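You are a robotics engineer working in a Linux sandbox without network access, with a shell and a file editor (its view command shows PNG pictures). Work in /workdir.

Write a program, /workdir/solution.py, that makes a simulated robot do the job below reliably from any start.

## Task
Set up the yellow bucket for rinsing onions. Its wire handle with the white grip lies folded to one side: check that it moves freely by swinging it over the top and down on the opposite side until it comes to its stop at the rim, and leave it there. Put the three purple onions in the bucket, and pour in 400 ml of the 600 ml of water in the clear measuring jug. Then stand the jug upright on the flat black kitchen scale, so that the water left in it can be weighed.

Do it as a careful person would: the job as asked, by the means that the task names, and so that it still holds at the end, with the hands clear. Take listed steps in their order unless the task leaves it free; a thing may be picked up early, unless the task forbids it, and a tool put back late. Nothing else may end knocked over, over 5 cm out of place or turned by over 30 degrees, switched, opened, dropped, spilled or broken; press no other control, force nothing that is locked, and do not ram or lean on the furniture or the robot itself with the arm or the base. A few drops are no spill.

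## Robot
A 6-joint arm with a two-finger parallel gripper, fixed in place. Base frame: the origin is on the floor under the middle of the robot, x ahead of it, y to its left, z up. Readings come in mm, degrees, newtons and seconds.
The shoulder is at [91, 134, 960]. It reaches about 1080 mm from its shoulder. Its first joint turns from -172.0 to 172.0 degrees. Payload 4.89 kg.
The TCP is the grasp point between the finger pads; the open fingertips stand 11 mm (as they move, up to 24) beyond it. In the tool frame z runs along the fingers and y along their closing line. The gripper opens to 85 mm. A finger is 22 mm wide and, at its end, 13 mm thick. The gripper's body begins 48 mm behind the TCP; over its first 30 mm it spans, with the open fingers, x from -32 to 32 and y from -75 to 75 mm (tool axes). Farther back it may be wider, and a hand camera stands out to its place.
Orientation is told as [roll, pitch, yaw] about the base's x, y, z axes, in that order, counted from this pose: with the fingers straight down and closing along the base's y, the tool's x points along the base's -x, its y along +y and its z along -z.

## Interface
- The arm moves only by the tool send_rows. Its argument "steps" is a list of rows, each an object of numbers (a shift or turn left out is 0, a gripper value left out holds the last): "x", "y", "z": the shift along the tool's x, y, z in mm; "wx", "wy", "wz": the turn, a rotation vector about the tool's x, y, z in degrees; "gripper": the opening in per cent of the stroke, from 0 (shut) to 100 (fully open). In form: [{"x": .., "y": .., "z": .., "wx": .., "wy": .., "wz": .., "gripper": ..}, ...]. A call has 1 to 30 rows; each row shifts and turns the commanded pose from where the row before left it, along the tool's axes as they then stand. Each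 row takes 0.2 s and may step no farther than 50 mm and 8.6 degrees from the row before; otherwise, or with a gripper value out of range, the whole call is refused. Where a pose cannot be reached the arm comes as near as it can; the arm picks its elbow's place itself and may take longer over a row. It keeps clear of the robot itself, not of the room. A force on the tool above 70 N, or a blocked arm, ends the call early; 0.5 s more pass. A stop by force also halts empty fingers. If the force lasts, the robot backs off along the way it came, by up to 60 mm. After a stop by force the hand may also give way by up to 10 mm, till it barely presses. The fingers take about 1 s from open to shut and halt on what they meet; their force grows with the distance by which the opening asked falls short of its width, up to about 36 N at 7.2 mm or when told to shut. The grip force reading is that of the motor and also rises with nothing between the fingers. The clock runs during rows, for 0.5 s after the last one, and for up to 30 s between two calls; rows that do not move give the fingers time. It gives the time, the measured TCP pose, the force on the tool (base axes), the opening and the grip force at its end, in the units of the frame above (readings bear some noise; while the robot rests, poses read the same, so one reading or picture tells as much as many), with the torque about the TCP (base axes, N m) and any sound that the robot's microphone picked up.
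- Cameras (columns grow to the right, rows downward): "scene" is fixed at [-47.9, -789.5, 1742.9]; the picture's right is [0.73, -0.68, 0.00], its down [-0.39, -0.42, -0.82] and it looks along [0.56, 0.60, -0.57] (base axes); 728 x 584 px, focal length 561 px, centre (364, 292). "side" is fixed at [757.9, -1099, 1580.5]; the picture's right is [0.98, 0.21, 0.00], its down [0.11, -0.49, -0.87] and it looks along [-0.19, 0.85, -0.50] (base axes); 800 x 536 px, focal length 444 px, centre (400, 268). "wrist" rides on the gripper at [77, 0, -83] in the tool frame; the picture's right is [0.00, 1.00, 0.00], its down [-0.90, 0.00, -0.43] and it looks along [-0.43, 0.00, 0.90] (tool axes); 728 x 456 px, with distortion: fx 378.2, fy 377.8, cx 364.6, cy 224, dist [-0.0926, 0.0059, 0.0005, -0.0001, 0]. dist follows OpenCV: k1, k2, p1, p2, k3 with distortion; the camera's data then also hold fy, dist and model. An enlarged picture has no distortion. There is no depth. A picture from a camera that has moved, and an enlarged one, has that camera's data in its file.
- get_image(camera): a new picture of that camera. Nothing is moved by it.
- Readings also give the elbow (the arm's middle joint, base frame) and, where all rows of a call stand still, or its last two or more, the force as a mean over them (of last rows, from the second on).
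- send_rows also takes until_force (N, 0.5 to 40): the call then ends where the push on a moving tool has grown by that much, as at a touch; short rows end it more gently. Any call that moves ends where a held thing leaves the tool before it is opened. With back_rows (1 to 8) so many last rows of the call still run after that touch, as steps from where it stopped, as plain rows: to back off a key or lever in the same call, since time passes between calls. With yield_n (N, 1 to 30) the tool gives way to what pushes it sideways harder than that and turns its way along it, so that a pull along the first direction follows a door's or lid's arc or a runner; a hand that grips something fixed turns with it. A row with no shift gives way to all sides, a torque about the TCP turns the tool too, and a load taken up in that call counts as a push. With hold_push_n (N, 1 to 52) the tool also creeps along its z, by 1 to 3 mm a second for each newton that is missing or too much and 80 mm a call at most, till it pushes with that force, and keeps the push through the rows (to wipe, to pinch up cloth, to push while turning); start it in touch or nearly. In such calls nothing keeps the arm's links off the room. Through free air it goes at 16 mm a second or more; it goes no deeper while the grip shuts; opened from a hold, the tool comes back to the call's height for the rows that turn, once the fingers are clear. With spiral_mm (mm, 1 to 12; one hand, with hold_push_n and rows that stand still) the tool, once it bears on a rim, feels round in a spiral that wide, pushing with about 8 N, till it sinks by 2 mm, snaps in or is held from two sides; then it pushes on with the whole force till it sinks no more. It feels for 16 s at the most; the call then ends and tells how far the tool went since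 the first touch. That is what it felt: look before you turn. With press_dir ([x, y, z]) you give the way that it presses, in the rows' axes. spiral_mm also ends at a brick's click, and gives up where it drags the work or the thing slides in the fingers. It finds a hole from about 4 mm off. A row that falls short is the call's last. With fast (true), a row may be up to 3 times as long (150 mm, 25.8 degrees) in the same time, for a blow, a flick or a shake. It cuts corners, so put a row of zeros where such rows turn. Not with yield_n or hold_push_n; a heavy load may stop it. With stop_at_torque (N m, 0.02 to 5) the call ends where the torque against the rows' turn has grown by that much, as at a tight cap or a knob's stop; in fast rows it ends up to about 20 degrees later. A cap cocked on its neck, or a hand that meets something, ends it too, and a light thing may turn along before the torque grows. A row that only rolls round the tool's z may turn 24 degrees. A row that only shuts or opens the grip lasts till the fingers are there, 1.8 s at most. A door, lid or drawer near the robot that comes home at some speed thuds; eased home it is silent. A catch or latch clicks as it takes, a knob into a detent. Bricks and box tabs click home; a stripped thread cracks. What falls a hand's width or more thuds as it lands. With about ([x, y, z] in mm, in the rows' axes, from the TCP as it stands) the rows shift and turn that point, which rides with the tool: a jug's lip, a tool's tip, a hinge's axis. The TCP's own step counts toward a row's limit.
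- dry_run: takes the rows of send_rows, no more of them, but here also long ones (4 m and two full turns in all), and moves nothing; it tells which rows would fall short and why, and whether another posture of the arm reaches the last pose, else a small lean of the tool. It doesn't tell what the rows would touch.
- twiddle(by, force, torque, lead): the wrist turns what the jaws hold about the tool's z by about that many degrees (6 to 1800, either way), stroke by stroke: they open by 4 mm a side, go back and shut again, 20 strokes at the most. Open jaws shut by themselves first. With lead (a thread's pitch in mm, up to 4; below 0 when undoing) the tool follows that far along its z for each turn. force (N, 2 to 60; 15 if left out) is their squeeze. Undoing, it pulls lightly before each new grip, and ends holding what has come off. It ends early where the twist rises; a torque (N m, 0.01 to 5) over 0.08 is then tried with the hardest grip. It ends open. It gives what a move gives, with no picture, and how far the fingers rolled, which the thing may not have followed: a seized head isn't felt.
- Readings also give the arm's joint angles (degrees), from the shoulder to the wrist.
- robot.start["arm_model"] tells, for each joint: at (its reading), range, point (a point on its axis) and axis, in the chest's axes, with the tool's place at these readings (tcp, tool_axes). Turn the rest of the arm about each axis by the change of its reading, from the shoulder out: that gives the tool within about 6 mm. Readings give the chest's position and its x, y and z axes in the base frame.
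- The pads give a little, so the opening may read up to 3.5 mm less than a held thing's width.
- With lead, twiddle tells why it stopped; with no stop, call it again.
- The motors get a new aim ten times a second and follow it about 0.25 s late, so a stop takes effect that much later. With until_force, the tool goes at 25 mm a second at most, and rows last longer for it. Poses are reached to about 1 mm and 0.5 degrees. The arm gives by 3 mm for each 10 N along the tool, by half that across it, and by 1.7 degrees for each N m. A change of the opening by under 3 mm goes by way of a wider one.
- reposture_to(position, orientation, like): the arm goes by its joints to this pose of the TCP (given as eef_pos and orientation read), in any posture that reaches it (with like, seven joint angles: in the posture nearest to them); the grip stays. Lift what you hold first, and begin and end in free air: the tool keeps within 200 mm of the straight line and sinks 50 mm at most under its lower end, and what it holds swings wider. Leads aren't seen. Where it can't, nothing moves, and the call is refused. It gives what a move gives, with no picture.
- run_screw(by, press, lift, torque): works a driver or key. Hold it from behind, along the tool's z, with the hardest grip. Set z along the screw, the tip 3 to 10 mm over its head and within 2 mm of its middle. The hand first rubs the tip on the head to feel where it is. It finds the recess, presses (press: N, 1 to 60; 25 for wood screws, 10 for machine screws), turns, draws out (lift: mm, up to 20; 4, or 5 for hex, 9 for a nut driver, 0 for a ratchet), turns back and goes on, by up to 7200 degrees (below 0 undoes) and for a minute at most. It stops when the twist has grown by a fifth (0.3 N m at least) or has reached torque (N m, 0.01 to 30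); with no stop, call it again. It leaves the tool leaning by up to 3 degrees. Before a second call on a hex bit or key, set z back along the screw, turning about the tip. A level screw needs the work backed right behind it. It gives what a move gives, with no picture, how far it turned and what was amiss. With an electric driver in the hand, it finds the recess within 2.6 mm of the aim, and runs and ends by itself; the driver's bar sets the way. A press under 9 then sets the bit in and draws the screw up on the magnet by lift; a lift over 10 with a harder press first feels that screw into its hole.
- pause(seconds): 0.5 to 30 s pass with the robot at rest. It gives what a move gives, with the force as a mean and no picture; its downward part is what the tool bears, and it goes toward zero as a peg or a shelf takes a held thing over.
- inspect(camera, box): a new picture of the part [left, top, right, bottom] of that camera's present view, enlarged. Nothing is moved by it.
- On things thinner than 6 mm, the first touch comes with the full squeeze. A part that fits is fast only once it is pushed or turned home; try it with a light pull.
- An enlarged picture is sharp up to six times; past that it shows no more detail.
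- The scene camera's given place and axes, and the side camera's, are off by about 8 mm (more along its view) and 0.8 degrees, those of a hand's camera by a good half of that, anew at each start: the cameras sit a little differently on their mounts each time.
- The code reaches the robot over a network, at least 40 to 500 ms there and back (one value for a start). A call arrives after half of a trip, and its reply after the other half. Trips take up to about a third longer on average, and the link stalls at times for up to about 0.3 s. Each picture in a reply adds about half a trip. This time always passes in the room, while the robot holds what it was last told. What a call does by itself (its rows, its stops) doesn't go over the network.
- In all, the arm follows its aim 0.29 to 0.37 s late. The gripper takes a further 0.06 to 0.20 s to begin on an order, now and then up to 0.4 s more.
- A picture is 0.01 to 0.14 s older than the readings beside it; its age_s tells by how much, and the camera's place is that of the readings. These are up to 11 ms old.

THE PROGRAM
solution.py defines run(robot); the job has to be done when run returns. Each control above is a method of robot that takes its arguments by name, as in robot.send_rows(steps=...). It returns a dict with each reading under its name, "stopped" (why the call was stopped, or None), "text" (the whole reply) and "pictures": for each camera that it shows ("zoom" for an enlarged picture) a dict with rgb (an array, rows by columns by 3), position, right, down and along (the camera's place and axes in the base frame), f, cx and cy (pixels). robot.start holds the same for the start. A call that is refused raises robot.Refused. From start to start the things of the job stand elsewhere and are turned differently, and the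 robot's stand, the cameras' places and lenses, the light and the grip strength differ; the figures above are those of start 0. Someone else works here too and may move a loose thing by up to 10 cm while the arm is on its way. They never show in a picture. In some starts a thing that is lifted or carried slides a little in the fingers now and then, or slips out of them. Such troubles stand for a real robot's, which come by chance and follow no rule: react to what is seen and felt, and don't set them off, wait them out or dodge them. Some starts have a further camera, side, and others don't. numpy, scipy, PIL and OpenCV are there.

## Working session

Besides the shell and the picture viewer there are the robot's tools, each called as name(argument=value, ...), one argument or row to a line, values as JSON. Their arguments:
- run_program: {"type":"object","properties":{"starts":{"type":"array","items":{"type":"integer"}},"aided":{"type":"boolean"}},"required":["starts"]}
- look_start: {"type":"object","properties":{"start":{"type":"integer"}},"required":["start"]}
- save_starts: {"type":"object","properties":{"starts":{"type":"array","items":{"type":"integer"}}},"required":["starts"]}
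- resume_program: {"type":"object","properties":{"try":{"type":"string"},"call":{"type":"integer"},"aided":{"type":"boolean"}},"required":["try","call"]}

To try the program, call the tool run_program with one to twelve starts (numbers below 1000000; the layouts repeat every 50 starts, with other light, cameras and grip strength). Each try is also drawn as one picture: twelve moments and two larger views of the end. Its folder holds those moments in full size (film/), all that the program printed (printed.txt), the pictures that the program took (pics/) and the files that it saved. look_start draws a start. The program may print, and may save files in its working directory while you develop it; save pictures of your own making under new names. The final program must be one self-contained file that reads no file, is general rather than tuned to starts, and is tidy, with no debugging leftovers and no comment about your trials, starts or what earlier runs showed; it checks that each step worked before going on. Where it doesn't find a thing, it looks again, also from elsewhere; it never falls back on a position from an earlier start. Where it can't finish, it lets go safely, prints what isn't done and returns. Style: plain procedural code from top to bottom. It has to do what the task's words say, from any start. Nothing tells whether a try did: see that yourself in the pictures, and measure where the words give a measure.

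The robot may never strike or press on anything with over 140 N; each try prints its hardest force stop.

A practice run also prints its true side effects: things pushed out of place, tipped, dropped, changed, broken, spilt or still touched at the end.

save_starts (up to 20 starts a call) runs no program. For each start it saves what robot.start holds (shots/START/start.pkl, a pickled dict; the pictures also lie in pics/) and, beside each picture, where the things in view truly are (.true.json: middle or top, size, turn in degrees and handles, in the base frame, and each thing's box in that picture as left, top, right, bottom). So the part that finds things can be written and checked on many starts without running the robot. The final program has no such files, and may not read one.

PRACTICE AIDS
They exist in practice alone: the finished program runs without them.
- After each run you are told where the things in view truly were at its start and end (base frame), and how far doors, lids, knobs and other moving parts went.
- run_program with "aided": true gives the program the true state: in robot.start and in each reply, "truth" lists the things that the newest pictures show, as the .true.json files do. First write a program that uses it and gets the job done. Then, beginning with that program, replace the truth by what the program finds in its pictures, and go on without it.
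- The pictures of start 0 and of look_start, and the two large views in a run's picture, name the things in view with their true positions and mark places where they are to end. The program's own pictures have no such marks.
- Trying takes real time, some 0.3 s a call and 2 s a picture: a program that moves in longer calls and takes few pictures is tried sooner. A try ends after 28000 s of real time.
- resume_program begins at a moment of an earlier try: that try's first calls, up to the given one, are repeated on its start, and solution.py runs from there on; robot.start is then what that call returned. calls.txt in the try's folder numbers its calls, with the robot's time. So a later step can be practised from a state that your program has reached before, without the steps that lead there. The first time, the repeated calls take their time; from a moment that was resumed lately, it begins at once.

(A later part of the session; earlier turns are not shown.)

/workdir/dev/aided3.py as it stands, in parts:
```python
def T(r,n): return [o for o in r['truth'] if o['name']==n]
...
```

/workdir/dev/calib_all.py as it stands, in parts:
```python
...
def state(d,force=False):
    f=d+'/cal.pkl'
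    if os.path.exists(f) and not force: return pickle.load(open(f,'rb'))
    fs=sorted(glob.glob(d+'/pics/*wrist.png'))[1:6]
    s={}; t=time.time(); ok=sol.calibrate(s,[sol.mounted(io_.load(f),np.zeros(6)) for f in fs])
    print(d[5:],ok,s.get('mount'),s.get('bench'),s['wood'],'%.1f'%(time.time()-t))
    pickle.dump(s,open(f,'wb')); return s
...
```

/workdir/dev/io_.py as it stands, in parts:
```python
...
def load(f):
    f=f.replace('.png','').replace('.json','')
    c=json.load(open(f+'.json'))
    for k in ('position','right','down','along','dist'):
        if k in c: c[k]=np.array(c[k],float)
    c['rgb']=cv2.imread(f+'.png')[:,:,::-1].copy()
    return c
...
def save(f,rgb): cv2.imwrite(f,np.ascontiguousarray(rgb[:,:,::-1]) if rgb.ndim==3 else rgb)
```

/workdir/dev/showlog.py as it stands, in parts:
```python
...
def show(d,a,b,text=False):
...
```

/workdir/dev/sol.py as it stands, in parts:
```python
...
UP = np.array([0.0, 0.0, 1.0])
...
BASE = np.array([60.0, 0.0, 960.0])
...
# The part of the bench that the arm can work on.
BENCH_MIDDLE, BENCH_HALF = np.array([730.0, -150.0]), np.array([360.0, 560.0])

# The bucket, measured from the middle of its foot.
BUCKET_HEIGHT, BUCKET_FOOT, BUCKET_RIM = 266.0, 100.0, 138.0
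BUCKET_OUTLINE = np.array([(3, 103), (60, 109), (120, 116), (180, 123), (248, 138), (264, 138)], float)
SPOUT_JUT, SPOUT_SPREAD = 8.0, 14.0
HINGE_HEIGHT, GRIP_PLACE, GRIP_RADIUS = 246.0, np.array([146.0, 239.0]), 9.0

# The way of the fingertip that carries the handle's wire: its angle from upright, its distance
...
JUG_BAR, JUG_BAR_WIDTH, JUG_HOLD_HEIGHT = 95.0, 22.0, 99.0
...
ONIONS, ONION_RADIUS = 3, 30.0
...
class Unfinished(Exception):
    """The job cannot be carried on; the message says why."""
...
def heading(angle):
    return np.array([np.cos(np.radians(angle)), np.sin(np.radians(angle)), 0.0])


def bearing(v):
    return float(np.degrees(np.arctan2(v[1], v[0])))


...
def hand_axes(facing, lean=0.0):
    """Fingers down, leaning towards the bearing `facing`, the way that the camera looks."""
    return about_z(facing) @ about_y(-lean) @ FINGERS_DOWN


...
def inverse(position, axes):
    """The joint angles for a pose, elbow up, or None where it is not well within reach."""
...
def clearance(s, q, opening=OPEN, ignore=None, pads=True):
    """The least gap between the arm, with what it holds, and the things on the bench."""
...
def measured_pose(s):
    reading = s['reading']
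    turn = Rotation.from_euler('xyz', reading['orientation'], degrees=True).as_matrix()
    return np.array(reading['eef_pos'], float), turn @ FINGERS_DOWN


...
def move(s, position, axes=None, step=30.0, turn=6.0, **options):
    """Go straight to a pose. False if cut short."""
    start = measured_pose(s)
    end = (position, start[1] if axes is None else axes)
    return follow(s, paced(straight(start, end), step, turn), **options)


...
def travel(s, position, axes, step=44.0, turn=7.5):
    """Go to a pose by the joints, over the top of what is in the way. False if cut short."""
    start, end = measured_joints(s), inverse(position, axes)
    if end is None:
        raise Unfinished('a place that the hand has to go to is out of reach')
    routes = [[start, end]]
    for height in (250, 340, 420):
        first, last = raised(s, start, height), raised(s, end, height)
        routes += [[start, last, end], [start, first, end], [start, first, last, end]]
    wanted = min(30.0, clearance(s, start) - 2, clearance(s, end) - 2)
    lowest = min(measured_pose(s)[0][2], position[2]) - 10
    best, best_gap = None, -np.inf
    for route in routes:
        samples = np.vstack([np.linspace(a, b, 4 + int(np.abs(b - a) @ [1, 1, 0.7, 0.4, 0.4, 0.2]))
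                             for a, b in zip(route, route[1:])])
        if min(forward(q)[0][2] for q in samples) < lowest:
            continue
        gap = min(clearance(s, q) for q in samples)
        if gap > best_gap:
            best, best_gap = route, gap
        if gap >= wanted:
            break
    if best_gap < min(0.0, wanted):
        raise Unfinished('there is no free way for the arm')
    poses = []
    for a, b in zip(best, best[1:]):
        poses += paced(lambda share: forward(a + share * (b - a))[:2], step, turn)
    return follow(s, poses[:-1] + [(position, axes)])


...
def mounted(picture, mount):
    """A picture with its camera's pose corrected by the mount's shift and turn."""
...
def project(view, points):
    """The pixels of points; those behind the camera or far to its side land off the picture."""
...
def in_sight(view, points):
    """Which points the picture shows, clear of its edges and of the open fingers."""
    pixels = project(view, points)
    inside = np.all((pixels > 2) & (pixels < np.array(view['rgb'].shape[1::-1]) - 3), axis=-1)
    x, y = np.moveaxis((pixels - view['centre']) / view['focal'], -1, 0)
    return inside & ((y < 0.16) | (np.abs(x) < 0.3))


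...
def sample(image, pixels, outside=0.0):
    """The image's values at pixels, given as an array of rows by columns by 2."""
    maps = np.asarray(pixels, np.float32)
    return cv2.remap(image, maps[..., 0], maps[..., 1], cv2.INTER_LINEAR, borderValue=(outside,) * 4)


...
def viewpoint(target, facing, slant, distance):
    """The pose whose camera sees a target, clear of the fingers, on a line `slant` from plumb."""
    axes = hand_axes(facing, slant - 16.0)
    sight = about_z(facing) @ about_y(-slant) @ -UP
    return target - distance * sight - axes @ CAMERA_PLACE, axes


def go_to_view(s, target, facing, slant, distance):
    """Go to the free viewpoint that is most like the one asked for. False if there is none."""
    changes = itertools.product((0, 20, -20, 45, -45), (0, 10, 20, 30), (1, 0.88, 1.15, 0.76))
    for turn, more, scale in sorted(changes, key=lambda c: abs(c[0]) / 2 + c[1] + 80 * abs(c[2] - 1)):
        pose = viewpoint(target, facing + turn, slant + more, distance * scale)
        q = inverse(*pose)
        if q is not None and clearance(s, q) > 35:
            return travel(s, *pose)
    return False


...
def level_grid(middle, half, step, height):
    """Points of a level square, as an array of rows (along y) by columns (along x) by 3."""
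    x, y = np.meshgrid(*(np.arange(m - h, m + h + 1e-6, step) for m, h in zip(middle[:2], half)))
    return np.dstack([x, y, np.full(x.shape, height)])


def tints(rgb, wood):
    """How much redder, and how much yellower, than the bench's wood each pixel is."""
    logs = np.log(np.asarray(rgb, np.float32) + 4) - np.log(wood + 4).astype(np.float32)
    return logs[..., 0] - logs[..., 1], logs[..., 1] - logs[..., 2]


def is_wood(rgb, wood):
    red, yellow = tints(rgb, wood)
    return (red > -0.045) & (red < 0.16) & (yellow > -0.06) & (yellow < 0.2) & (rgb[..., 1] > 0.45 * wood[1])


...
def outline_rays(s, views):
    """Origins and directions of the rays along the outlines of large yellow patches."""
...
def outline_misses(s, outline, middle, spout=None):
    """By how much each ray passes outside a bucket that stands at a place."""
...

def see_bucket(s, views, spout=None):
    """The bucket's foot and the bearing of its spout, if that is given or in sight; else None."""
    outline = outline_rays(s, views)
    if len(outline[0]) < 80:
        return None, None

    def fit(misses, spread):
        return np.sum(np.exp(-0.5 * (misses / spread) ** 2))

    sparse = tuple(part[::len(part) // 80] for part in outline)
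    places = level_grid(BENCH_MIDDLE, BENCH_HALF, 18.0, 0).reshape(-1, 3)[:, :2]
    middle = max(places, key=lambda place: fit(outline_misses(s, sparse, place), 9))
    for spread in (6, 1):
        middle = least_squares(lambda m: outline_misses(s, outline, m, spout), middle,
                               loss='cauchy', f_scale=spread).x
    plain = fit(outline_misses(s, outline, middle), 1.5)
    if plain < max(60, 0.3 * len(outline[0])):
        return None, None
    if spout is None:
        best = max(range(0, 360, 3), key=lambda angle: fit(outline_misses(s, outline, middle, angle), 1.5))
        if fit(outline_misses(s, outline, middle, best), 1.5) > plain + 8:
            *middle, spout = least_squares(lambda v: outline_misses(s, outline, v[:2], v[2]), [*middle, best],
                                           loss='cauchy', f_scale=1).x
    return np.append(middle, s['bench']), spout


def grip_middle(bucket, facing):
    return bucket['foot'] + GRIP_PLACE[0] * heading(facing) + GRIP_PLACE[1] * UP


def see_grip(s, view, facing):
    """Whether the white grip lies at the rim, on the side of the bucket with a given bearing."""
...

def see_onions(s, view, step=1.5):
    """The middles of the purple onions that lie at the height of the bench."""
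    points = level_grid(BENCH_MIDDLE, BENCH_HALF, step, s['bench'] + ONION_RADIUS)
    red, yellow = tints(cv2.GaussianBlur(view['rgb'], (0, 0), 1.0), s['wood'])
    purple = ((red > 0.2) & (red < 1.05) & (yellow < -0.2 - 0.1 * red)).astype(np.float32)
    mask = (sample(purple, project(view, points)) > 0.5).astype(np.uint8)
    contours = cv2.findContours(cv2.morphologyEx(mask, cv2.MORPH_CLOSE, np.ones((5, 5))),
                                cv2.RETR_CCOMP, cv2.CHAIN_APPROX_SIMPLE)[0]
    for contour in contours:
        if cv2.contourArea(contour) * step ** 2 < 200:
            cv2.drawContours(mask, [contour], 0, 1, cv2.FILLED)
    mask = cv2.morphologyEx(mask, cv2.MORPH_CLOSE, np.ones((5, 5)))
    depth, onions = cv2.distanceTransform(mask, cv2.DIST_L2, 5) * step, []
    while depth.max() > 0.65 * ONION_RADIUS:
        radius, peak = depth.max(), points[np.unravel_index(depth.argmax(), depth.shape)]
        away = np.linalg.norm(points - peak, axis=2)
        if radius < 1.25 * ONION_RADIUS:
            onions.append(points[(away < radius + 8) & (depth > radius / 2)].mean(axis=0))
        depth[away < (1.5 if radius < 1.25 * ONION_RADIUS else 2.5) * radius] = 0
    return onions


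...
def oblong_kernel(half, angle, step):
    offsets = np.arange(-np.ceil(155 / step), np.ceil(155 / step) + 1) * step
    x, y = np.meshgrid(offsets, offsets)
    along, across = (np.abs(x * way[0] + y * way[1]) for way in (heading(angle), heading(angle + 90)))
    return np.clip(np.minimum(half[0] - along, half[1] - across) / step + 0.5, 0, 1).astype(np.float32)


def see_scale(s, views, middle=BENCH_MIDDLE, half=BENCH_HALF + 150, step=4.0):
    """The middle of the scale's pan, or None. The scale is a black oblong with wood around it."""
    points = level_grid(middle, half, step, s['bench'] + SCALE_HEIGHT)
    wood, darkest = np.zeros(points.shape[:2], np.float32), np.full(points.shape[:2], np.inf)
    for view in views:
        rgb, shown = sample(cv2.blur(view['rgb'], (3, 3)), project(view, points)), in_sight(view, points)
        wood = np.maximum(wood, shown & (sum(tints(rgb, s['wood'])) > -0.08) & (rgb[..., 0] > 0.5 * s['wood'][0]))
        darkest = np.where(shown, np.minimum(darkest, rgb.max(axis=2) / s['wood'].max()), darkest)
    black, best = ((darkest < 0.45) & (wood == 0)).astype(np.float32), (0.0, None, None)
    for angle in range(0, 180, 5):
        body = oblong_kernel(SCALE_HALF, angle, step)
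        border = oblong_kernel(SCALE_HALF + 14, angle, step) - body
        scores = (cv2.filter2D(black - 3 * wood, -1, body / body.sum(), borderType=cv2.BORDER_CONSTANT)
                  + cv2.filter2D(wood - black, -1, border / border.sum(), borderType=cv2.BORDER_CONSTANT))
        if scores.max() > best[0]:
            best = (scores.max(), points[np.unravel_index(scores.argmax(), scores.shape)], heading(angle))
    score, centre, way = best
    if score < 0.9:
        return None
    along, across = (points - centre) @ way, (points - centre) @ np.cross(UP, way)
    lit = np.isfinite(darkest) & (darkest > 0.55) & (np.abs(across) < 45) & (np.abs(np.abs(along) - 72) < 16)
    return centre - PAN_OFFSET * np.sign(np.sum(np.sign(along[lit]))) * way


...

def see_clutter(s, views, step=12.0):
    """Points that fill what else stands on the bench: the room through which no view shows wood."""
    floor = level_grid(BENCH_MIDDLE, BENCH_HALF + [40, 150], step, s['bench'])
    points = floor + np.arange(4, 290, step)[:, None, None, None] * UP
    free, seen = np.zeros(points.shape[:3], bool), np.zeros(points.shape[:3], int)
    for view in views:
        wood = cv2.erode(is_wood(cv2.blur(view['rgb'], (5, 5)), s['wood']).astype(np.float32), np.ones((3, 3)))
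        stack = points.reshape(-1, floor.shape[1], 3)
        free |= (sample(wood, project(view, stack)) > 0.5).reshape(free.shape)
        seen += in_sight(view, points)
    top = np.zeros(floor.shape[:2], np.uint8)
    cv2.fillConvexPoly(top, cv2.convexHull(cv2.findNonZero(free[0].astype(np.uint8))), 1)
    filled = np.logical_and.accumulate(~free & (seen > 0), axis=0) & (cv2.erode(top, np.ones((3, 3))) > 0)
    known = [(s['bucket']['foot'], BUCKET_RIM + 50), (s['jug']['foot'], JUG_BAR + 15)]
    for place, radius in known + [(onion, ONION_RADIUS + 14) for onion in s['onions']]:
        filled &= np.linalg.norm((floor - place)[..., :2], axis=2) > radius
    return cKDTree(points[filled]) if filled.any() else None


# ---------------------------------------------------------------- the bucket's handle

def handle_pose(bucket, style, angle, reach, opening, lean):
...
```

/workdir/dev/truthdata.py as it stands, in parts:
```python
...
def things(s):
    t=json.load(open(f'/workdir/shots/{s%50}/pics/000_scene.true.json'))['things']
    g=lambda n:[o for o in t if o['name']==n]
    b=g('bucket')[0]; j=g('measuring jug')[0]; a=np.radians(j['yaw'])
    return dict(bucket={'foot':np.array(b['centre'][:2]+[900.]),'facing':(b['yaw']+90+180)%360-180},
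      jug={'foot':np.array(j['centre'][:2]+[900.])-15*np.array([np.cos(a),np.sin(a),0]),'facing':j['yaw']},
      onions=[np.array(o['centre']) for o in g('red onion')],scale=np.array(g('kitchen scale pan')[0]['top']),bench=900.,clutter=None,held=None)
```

View /workdir/m.png

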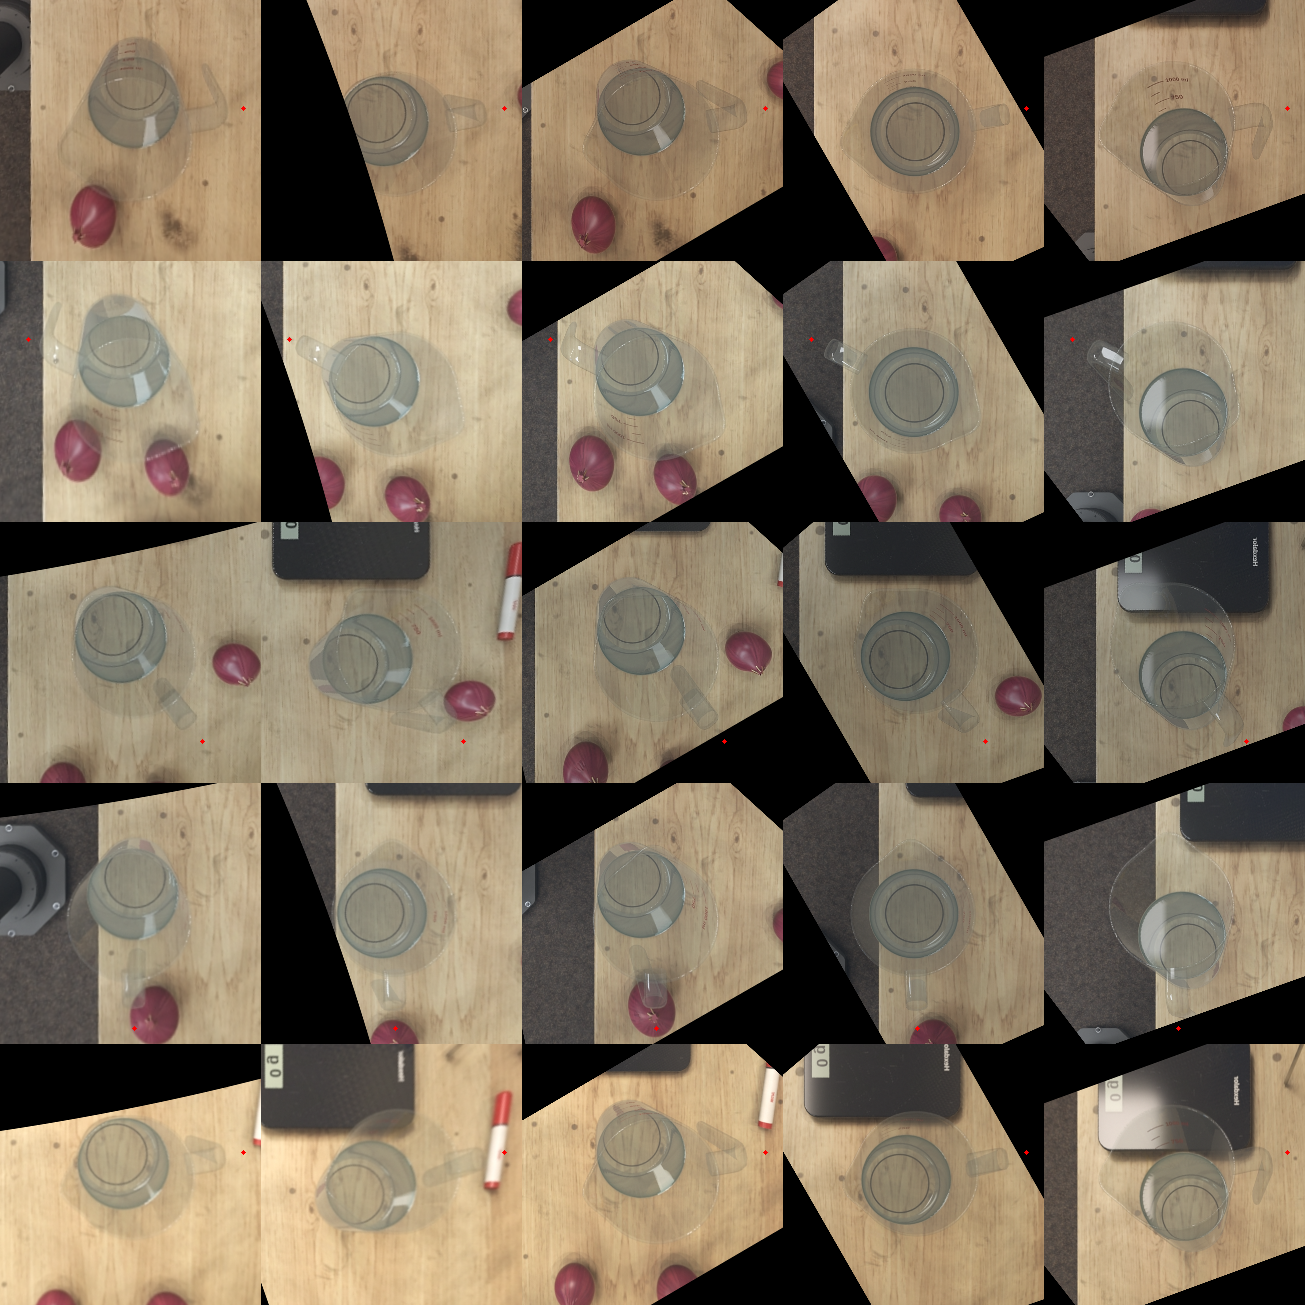

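```bash
cd /workdir; cat > dev/dbg_s.py <<'EOF'
import sys,time,json; sys.path.insert(0,'/workdir/dev'); sys.path.insert(0,'/workdir')
import numpy as np,cv2,sol,io_,truthdata,glob,mont,calib_all
rows=[]
for d in ['runs/013_start44','runs/013_start46','runs/013_start0']:
    st=int(d.split('start')[1]); T=truthdata.things(st); s=calib_all.state(d)
    print([o for o in json.load(open(f'shots/{st}/pics/000_scene.true.json'))['things'] if 'scale' in o['name']])
    V=[sol.mounted(io_.load(f),s['mount']) for f in sorted(glob.glob(d+'/pics/*wrist.png'))[1:6]]
    ims=[]
    for v in V:
        P=sol.level_grid(T['scale'],np.array([150,150]),1.0,s['bench']+19)
        im=sol.sample(v['rgb'],sol.project(v,P)).copy()
        cv2.rectangle(im,(150-73,150-70),(150+73,150+70),(255,0,0),1); cv2.rectangle(im,(150-118,150-80),(150+82,150+80),(0,255,0),1)
        ims.append(im)
    rows.append(np.hstack(ims))
io_.save('m.png',np.vstack(rows))
EOF
python3 dev/dbg_s.py
```

```text
[{'name': 'kitchen scale pan', 'top': [662.0, -550.0, 918.0], 'size': [146.0, 140.0], 'yaw': -90.0}]
[{'name': 'kitchen scale pan', 'top': [612.0, -550.0, 918.0], 'size': [146.0, 140.0], 'yaw': -90.0}]
[{'name': 'kitchen scale pan', 'top': [662.0, -600.0, 918.0], 'size': [146.0, 140.0], 'yaw': -90.0}]
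```

View /workdir/m.png

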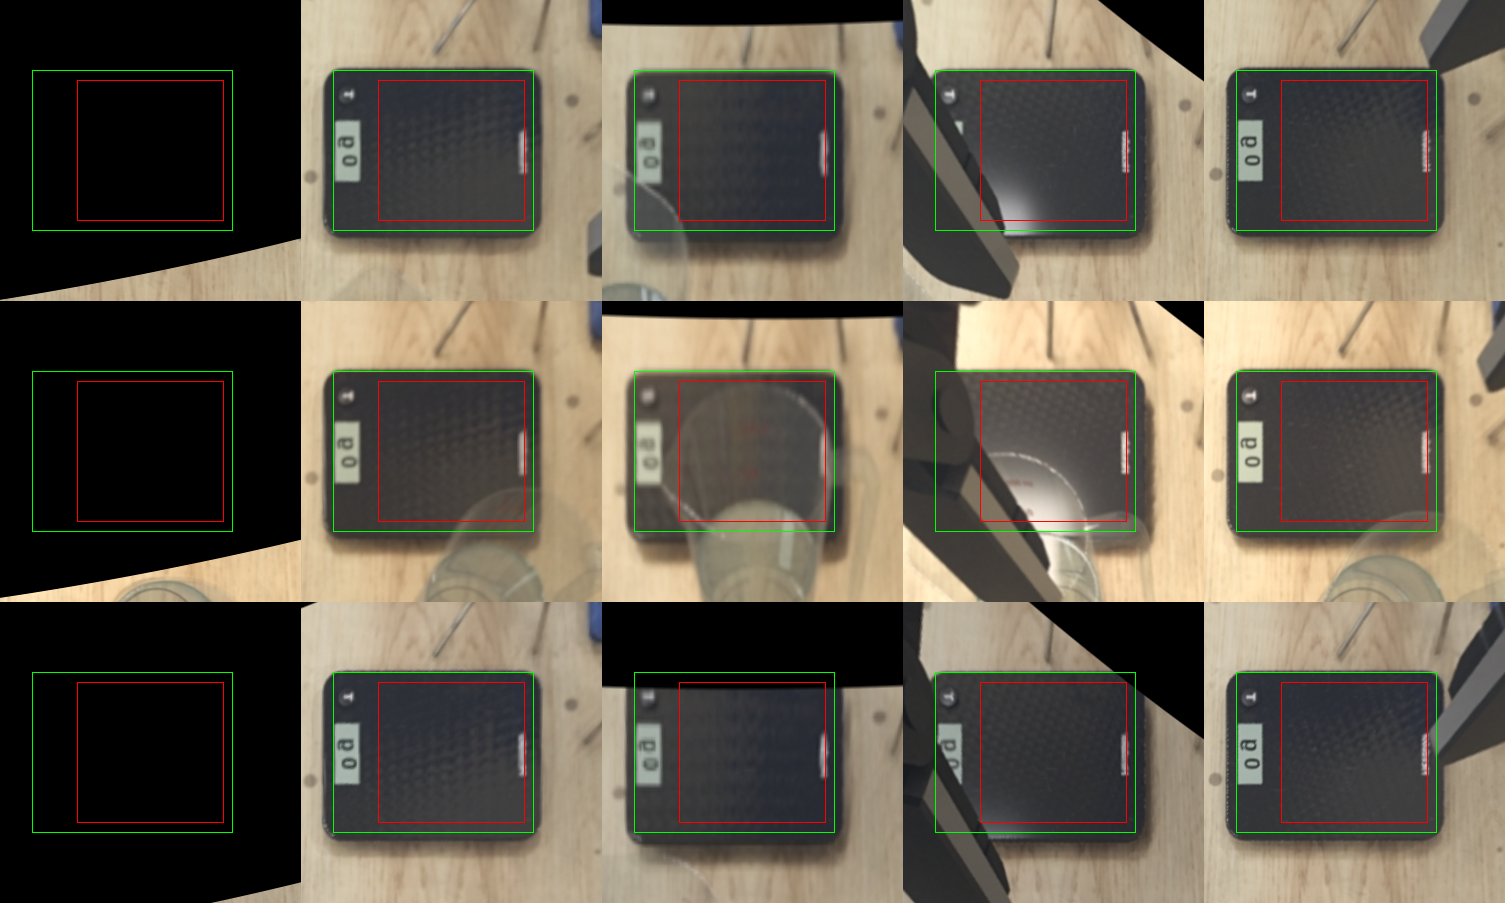

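```bash
cd /workdir; sed -i 's/^SCALE_HALF, SCALE_HEIGHT, PAN_OFFSET = .*/SCALE_HALF, SCALE_HEIGHT, PAN_OFFSET, DISPLAY_OFFSET = np.array([108.0, 84.0]), 19.0, 19.0, 85.0/' src/10_head.py
python3 - <<'EOF'
p='/workdir/src/40_things.py'; t=open(p).read()
t=t.replace("(np.abs(across) < 45) & (np.abs(np.abs(along) - 72) < 16)","(np.abs(across) < 30) & (np.abs(np.abs(along) - DISPLAY_OFFSET) < 12)")
t=t.replace("np.ceil(155 / step), np.ceil(155 / step)","np.ceil(160 / step), np.ceil(160 / step)")
open(p,'w').write(t)
EOF
cat src/*.py > dev/sol.py; cat > dev/dbg_c.py <<'EOF'
import sys,time,json; sys.path.insert(0,'/workdir/dev'); sys.path.insert(0,'/workdir')
import numpy as np,cv2,sol,io_,truthdata,glob,mont,calib_all
np.set_printoptions(precision=1,suppress=True,linewidth=200)
ims=[]
for d in sorted(glob.glob('runs/013*')):
    st=int(d.split('start')[1]); T=truthdata.things(st); s=calib_all.state(d)
    V=[sol.mounted(io_.load(f),s['mount']) for f in sorted(glob.glob(d+'/pics/*wrist.png'))[1:]]
    t=time.time(); e=lambda a,b:None if a is None else (a-b)[:2]
    print(d,e(sol.see_scale(s,V[:5]),T['scale']),'%.1f'%(time.time()-t),[e(sol.see_scale(s,[v],T['scale'],np.array([260,260])),T['scale']) for v in V[:5]])
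    for k in ('bucket','jug','onions'): s[k]=T[k]
    s['bucket']['foot'][2]=s['bench']
    print('  grip',[(int(sol.see_grip(s,v,s['bucket']['facing'])),int(sol.see_grip(s,v,s['bucket']['facing']+180))) for v in V])
    t=time.time(); c=sol.see_clutter(s,V[:5]); print('  clutter %.1f'%(time.time()-t),c.n)
    P=sol.level_grid(sol.BENCH_MIDDLE,sol.BENCH_HALF+[40,150],2.0,s['bench'])
    im=np.median([np.where(sol.in_sight(v,P)[...,None],sol.sample(v['rgb'],sol.project(v,P)),np.nan) for v in V[:1]],axis=0)
    im=np.nan_to_num(np.nanmedian([np.where(sol.in_sight(v,P)[...,None],sol.sample(v['rgb'],sol.project(v,P)),np.nan) for v in V[:5]],axis=0)).astype(np.uint8).copy()
    for p in c.data[np.argsort(c.data[:,2])]:
        h=(p[2]-s['bench'])/290; u=((p-P[0,0])[:2]/2).astype(int)
        cv2.circle(im,(int(u[0]),int(u[1])),1,(0,255,0) if h<.1 else (0,0,255) if h<.3 else (255,0,255) if h<.6 else (255,0,0),-1)
    ims.append(im[::-1])
io_.save('m.png',np.vstack([np.hstack(ims[:3]),np.hstack(ims[3:])]))
EOF
python3 dev/dbg_c.py 2>&1 | grep -v Warn
```

```text
  im=np.nan_to_num(np.nanmedian([np.where(sol.in_sight(v,P)[...,None],sol.sample(v['rgb'],sol.project(v,P)),np.nan) for v in V[:5]],axis=0)).astype(np.uint8).copy()
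runs/013_start0 [1. 4.] 1.0 [None, array([-1.,  4.]), array([ 3., 16.]), None, array([-1.,  4.])]
  grip [(0, 0), (0, 0), (0, 0), (0, 0), (0, 0), (0, 0), (0, 0), (0, 0), (0, 0), (0, 1)]
  clutter 0.6 13779
runs/013_start12 [5. 2.] 0.7 [None, array([3., 4.]), array([7., 8.]), None, array([3., 4.])]
  grip [(0, 0), (0, 0), (0, 0), (0, 0), (0, 0), (0, 0), (0, 0), (0, 0), (1, 0), (0, 1)]
  clutter 0.5 11107
runs/013_start38 [1. 2.] 0.7 [None, array([-1.,  4.]), array([3., 8.]), None, array([-1.,  4.])]
  grip [(0, 0), (1, 0), (0, 0), (0, 0), (0, 0), (0, 0), (0, 0), (0, 0), (1, 0), (0, 0)]
  clutter 0.4 10101
runs/013_start41 [1. 2.] 0.6 [None, array([-1.,  4.]), None, None, array([-1.,  4.])]
  grip [(0, 0), (1, 0), (0, 0), (0, 0), (0, 0), (1, 0), (0, 0), (0, 0), (1, 0), (0, 0)]
  clutter 0.4 11214
runs/013_start44 [1. 2.] 0.7 [None, array([-1.,  4.]), array([3., 8.]), None, array([-1.,  4.])]
  grip [(0, 0), (0, 0), (0, 0), (0, 0), (0, 0), (0, 0), (0, 0), (0, 0), (1, 0), (0, 0)]
  clutter 0.5 7702
runs/013_start46 [-1.  6.] 0.9 [None, array([-1.,  4.]), array([3., 4.]), None, array([-1.,  4.])]
  grip [(0, 0), (0, 0), (0, 0), (0, 0), (0, 0), (0, 0), (0, 0), (0, 0), (0, 0), (0, 0)]
  clutter 0.4 10906
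```

View /workdir/m.png

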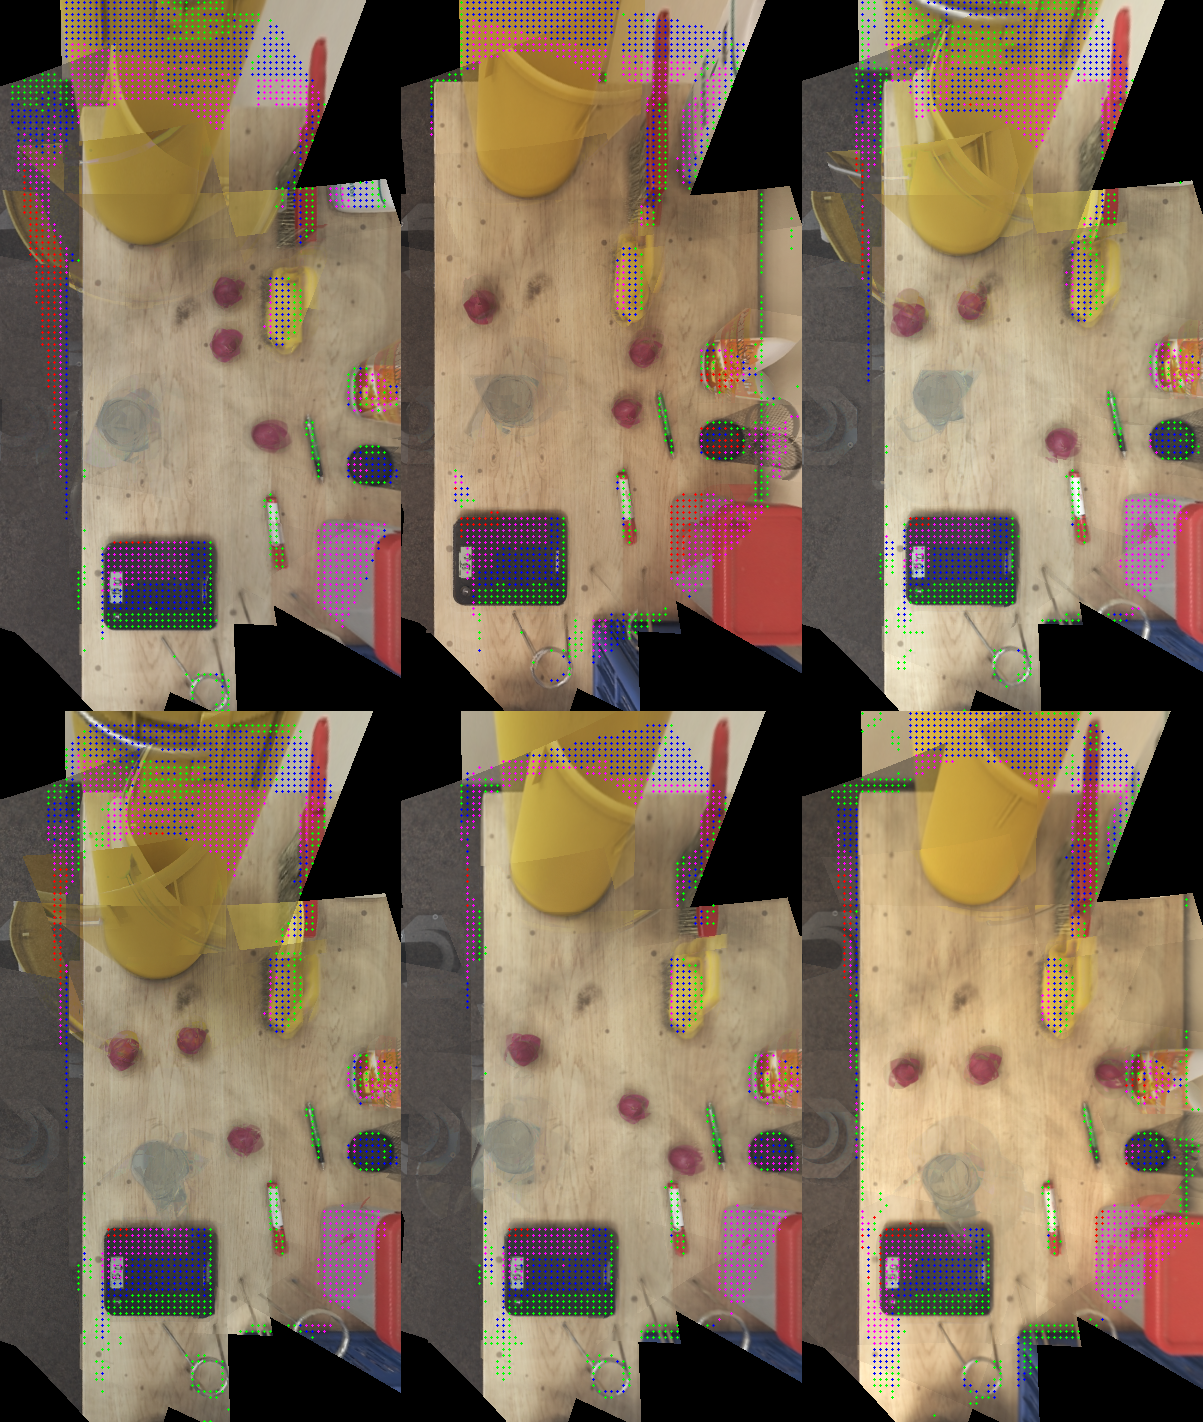

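```bash
cd /workdir; ls runs/010_start44/pics/*wrist.png | xargs -n1 basename | tr '\n' ' '; cat > dev/dbg_o.py <<'EOF'
import sys,time,json; sys.path.insert(0,'/workdir/dev'); sys.path.insert(0,'/workdir')
import numpy as np,cv2,sol,io_,truthdata,glob,mont,calib_all
np.set_printoptions(precision=1,suppress=True,linewidth=200)
d='runs/010_start44'; s=calib_all.state(d); T=truthdata.things(44); ims=[]
fs=sorted(glob.glob(d+'/pics/*wrist.png'))
for f in [f for f in fs if int(f.split('/')[-1][:3]) in (54,68,84,98,112,179) or 113<int(f.split('/')[-1][:3])<179]:
    v=sol.mounted(io_.load(f),s['mount']); im=v['rgb'].copy(); O=sol.see_onions(s,v); b=sol.see_bucket(s,[v],T['bucket']['facing'])[0]
    print(f[-13:],np.array(O).round().tolist(),None if b is None else b-T['bucket']['foot'])
    for o in O: cv2.circle(im,tuple(sol.project(v,o).astype(int).tolist()),4,(0,255,0),-1)
    ims.append(cv2.resize(im,None,fx=.66,fy=.66))
while len(ims)%3: ims.append(ims[0]*0)
io_.save('m.png',np.vstack([np.hstack(ims[i:i+3]) for i in range(0,len(ims),3)]))
S=np.array([sorted(o['size']) for k in range(50) for o in json.load(open(f'shots/{k}/pics/000_scene.true.json'))['things'] if o['name']=='red onion'])
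print(S.min(0),S.mean(0),S.max(0),len(S))
EOF
python3 dev/dbg_o.py
```

```text
000_wrist.png 004_wrist.png 008_wrist.png 012_wrist.png 016_wrist.png 020_wrist.png 024_wrist.png 028_wrist.png 032_wrist.png 037_wrist.png 050_wrist.png 054_wrist.png 068_wrist.png 072_wrist.png 084_wrist.png 087_wrist.png 098_wrist.png 112_wrist.png 121_wrist.png 145_wrist.png 166_wrist.png 179_wrist.png 054_wrist.png [[571.0, -118.0, 929.0], [778.0, -236.0, 929.0]] None
068_wrist.png [] [-0.8 -1.5 -1.1]
084_wrist.png [] [-2.  -1.6 -1.1]
098_wrist.png [] [-2.5 -0.6 -1.1]
112_wrist.png [] None
121_wrist.png [] None
145_wrist.png [] None
166_wrist.png [] None
179_wrist.png [] None
[52. 56. 60.] [58.  59.7 62.7] [64. 64. 66.] 150
```

View /workdir/m.png

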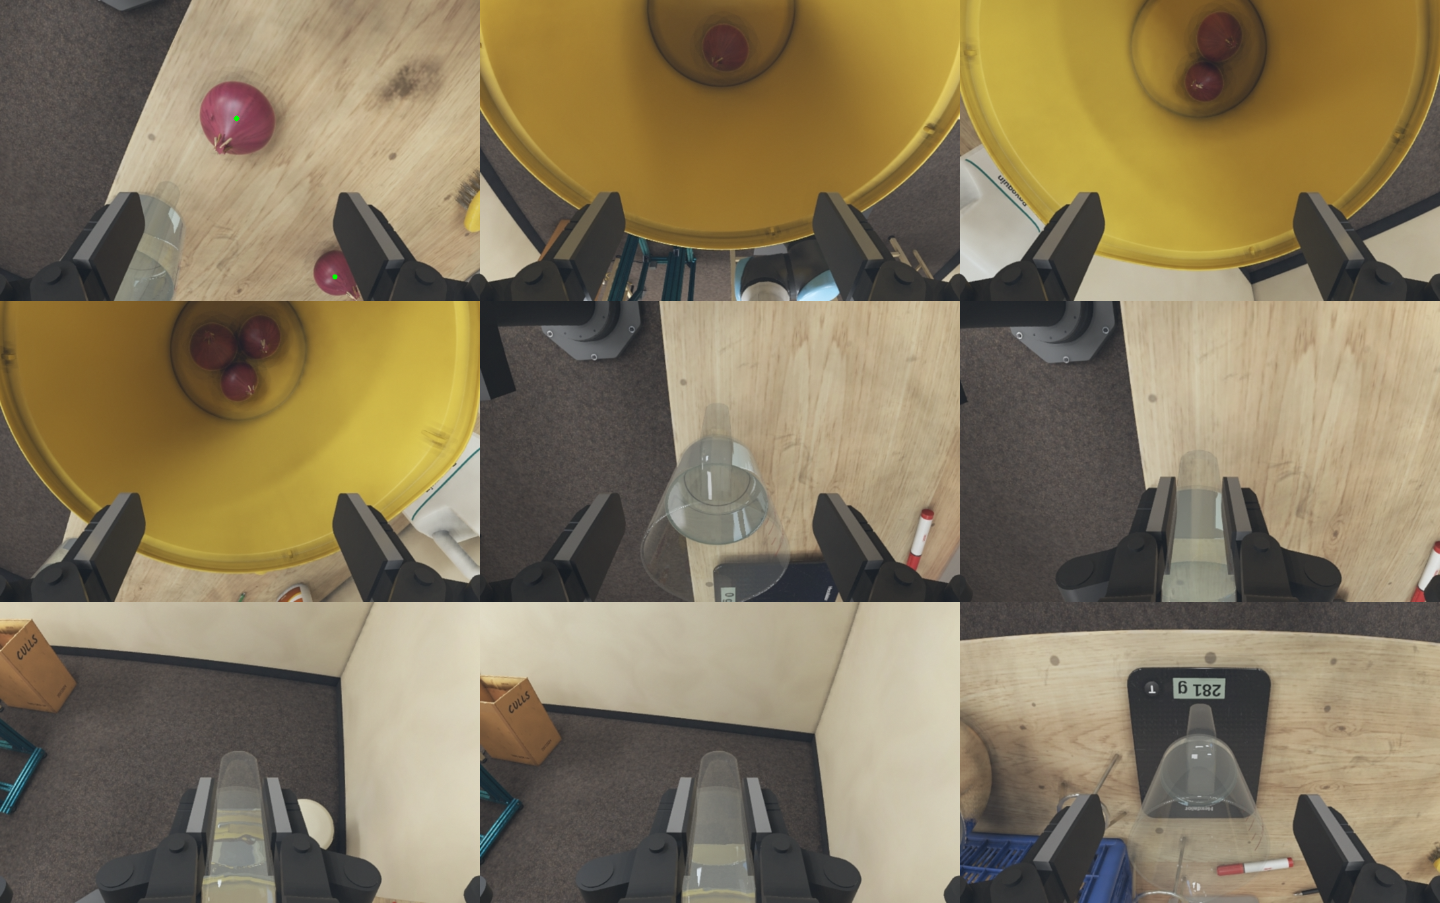

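```bash
cd /workdir; python3 - <<'EOF'
p='src/10_head.py'; t=open(p).read()
t=t.replace('''BENCH_MIDDLE, BENCH_HALF = np.array([730.0, -150.0]), np.array([360.0, 560.0])
''','''BENCH_MIDDLE, BENCH_HALF = np.array([730.0, -150.0]), np.array([360.0, 560.0])

# Two rounds of places (x, y, z, facing, lean) from which the hand's camera sees all of it.
ROUNDS = (((580, -360, 1290, 80, 10), (470, -150, 1390, 0, 0), (630, 40, 1330, -90, 0),
           (690, -170, 1250, -160, -10), (560, -330, 1250, -20, 5)),
          ((540, -480, 1270, -40, 10), (760, -250, 1260, 60, 15), (700, 20, 1290, 0, 15),
           (480, 120, 1390, 40, 0), (480, -100, 1330, -120, -10)))
''')
open(p,'w').write(t)

p='src/20_arm.py'; t=open(p).read()
t=t.replace('''    best, best_gap = None, -np.inf
''','''    best, best_gap = routes[0], -np.inf
''').replace('''    if best_gap < min(0.0, wanted):
        raise Unfinished('there is no free way for the arm')
''','')
t+='''

def rise(s, height=360.0):
    """Lift the hand, as straight as the arm's reach allows, to a height over the bench."""
    position, axes = measured_pose(s)
    inwards = -heading(bearing(position - BASE))
    for lift in np.arange(s['bench'] + height - position[2], 0, -20):
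        for pull in (0.0, 0.15, 0.3):
            goal = position + lift * (UP + pull * inwards)
            if inverse(goal, axes) is not None:
                return move(s, goal, step=20)
    return True
'''
open(p,'w').write(t)

p='src/30_camera.py'; t=open(p).read()
a=t.index("def go_to_view(")
t=t[:a]+'''def go_to_view(s, target, facing, slant, distance, leeway=45):
    """Go to the free viewpoint that is most like the one asked for. False if there is none."""
    changes = itertools.product(range(-leeway, leeway + 1, 15), (0, -10, 10, 20, 30), (1, 0.88, 1.15, 0.76))
    for turn, more, scale in sorted(changes, key=lambda c: 20 * abs(c[0]) / leeway + abs(c[1]) + 80 * abs(c[2] - 1)):
        pose = viewpoint(target, facing + turn, slant + more, distance * scale)
        q = inverse(*pose)
        if q is not None and clearance(s, q) > 35:
            return travel(s, *pose)
    return False


def hand_facing(s):
    return bearing(-measured_pose(s)[1][:, 0])
'''
open(p,'w').write(t)

p='src/40_things.py'; t=open(p).read()
a=t.index("def see_bucket("); b=t.index("def grip_middle(")
t=t[:a]+'''def agreement(misses, spread=1.5):
    return np.sum(np.exp(-0.5 * (misses / spread) ** 2))


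def fit_bucket(s, outline, near, spout=None):
    """The foot of the bucket that fits the outline, looked for near a place; or None."""
    middle = near[:2]
    for spread in (6, 1):
        middle = least_squares(lambda m: np.append(outline_misses(s, outline, m, spout), 0.1 * (m - near[:2])),
                               middle, loss='cauchy', f_scale=spread).x
    fits = agreement(outline_misses(s, outline, middle, spout)) > max(40, 0.3 * len(outline[0]))
    return np.append(middle, s['bench']) if fits else None


def see_bucket(s, views):
    """The bucket's foot and the bearing of its spout; None for what the views do not show."""
    outline = outline_rays(s, views)
    if len(outline[0]) < 80:
        return None, None
    sparse = tuple(part[::len(part) // 80] for part in outline)
    places = level_grid(BENCH_MIDDLE, BENCH_HALF, 18.0, 0).reshape(-1, 3)
    foot = fit_bucket(s, outline, max(places, key=lambda place: agreement(outline_misses(s, sparse, place), 9)))
    if foot is None:
        return None, None
    spout = max(range(0, 360, 3), key=lambda angle: agreement(outline_misses(s, outline, foot, angle)))
    if agreement(outline_misses(s, outline, foot, spout)) < agreement(outline_misses(s, outline, foot)) + 8:
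        return foot, None
    *middle, spout = least_squares(lambda v: outline_misses(s, outline, v[:2], v[2]), [*foot[:2], spout],
                                   loss='cauchy', f_scale=1).x
    return np.append(middle, s['bench']), spout


'''+t[b:]
a=t.index("def see_onions("); b=t.index("    mask = (sample(purple")
t=t[:a]+'''def see_onions(s, view, in_bucket=False, step=1.5):
    """The middles of the onions on the bench, or of those in the bucket, whose light reddens them."""
    red, yellow = tints(cv2.GaussianBlur(view['rgb'], (0, 0), 1.0), s['wood'])
    if in_bucket:
        points = level_grid(s['bucket']['foot'], (BUCKET_RIM, BUCKET_RIM), step, s['bench'] + ONION_RADIUS + 4)
        purple = ((red > 0.2) & (yellow < 0.1 + 0.4 * red)).astype(np.float32)
    else:
        points = level_grid(BENCH_MIDDLE, BENCH_HALF, step, s['bench'] + ONION_RADIUS)
        purple = ((red > 0.2) & (red < 1.05) & (yellow < -0.2 - 0.1 * red)).astype(np.float32)
'''+t[b:]
a=t.index("def see_clutter(")
t=t[:a]+'''def see_clutter(s, views, step=12.0):
    """Points that fill what else stands near the onions: the room through which no view shows wood."""
    floor = level_grid(BENCH_MIDDLE, BENCH_HALF + [40, 150], step, s['bench'])
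    points = floor + np.arange(4, 290, step)[:, None, None, None] * UP
    free, seen = np.zeros((2, *points.shape[:3]), int)
    for view in views:
        wood = cv2.erode(is_wood(cv2.blur(view['rgb'], (5, 5)), s['wood']).astype(np.float32), np.ones((3, 3)))
        free += (sample(wood, project(view, points.reshape(-1, floor.shape[1], 3))) > 0.5).reshape(free.shape)
        seen += in_sight(view, points)
    top = cv2.morphologyEx((2 * free[0] > np.maximum(seen[0], 2)).astype(np.uint8), cv2.MORPH_OPEN, np.ones((3, 3)))
    cv2.fillConvexPoly(top, cv2.convexHull(cv2.findNonZero(top)), 1)
    filled = np.logical_and.accumulate((free == 0) & (seen > 0), axis=0) & (cv2.erode(top, np.ones((3, 3))) > 0)

    def away(place):
        return np.linalg.norm((floor - place)[..., :2], axis=2)

    to_onion = np.min([away(onion) for onion in s['onions']], axis=0)
    filled &= (to_onion > ONION_RADIUS + 14) & (to_onion < 250) & (away(s['pan']) > 160)
    filled &= (away(s['bucket']['foot']) > BUCKET_RIM + 50) & (away(s['jug']['foot']) > JUG_BAR + 15)
    return cKDTree(points[filled]) if filled.any() else None
'''
open(p,'w').write(t)
EOF
cat src/*.py > dev/sol.py; sed -i 's/s\[k\]=T\[k\]/s[k]=T[k]; s["pan"]=T["scale"]/' dev/dbg_c.py; python3 dev/dbg_c.py 2>&1 | grep clutter
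python3 - <<'EOF'
import sys; sys.path.insert(0,'/workdir/dev')
import numpy as np,sol,io_,truthdata,calib_all
for r in sol.ROUNDS:
    for x,y,z,f,l in r:
        q=sol.inverse(np.array([x,y,z],float),sol.hand_axes(f,l)); print((x,y,z,f,l),None if q is None else q.round())
d='runs/010_start44'; s=calib_all.state(d); T=truthdata.things(44); s['bucket']=T['bucket']
for k in (68,84,98):
    v=sol.mounted(io_.pic(10,k),s['mount']); print(np.array(sol.see_onions(s,v,True)).round().tolist())
EOF
```

```text
  clutter 0.6 1075
  clutter 0.5 1757
  clutter 0.5 984
  clutter 0.4 541
  clutter 0.4 1748
  clutter 0.4 1140
(580, -360, 1290, 80, 10) [ -50.   29.   29.   52.   82. -130.]
(470, -150, 1390, 0, 0) [-38.   2.  49.  51.  90. -38.]
(630, 40, 1330, -90, 0) [-10.  17.  42.  59.  90.  80.]
(690, -170, 1250, -160, -10) [-30.  18.  56.  80.  82. 131.]
(560, -330, 1250, -20, 5) [-47.  12.  62.  79.  88. -27.]
(540, -480, 1270, -40, 10) [-57.  22.  48.  79.  87. -17.]
(760, -250, 1260, 60, 15) None
(700, 20, 1290, 0, 15) [-11.  13.  59.  86.  87. -11.]
(480, 120, 1390, 40, 0) [ -2.   2.  49.  51.  90. -42.]
(480, -100, 1330, -120, -10) [-37.  -6.  67.  60.  80.  82.]
[[615.0, 245.0, 933.0]]
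[[614.0, 245.0, 933.0], [662.0, 290.0, 933.0]]
[[614.0, 244.0, 933.0], [662.0, 290.0, 933.0], [667.0, 221.0, 933.0]]
```

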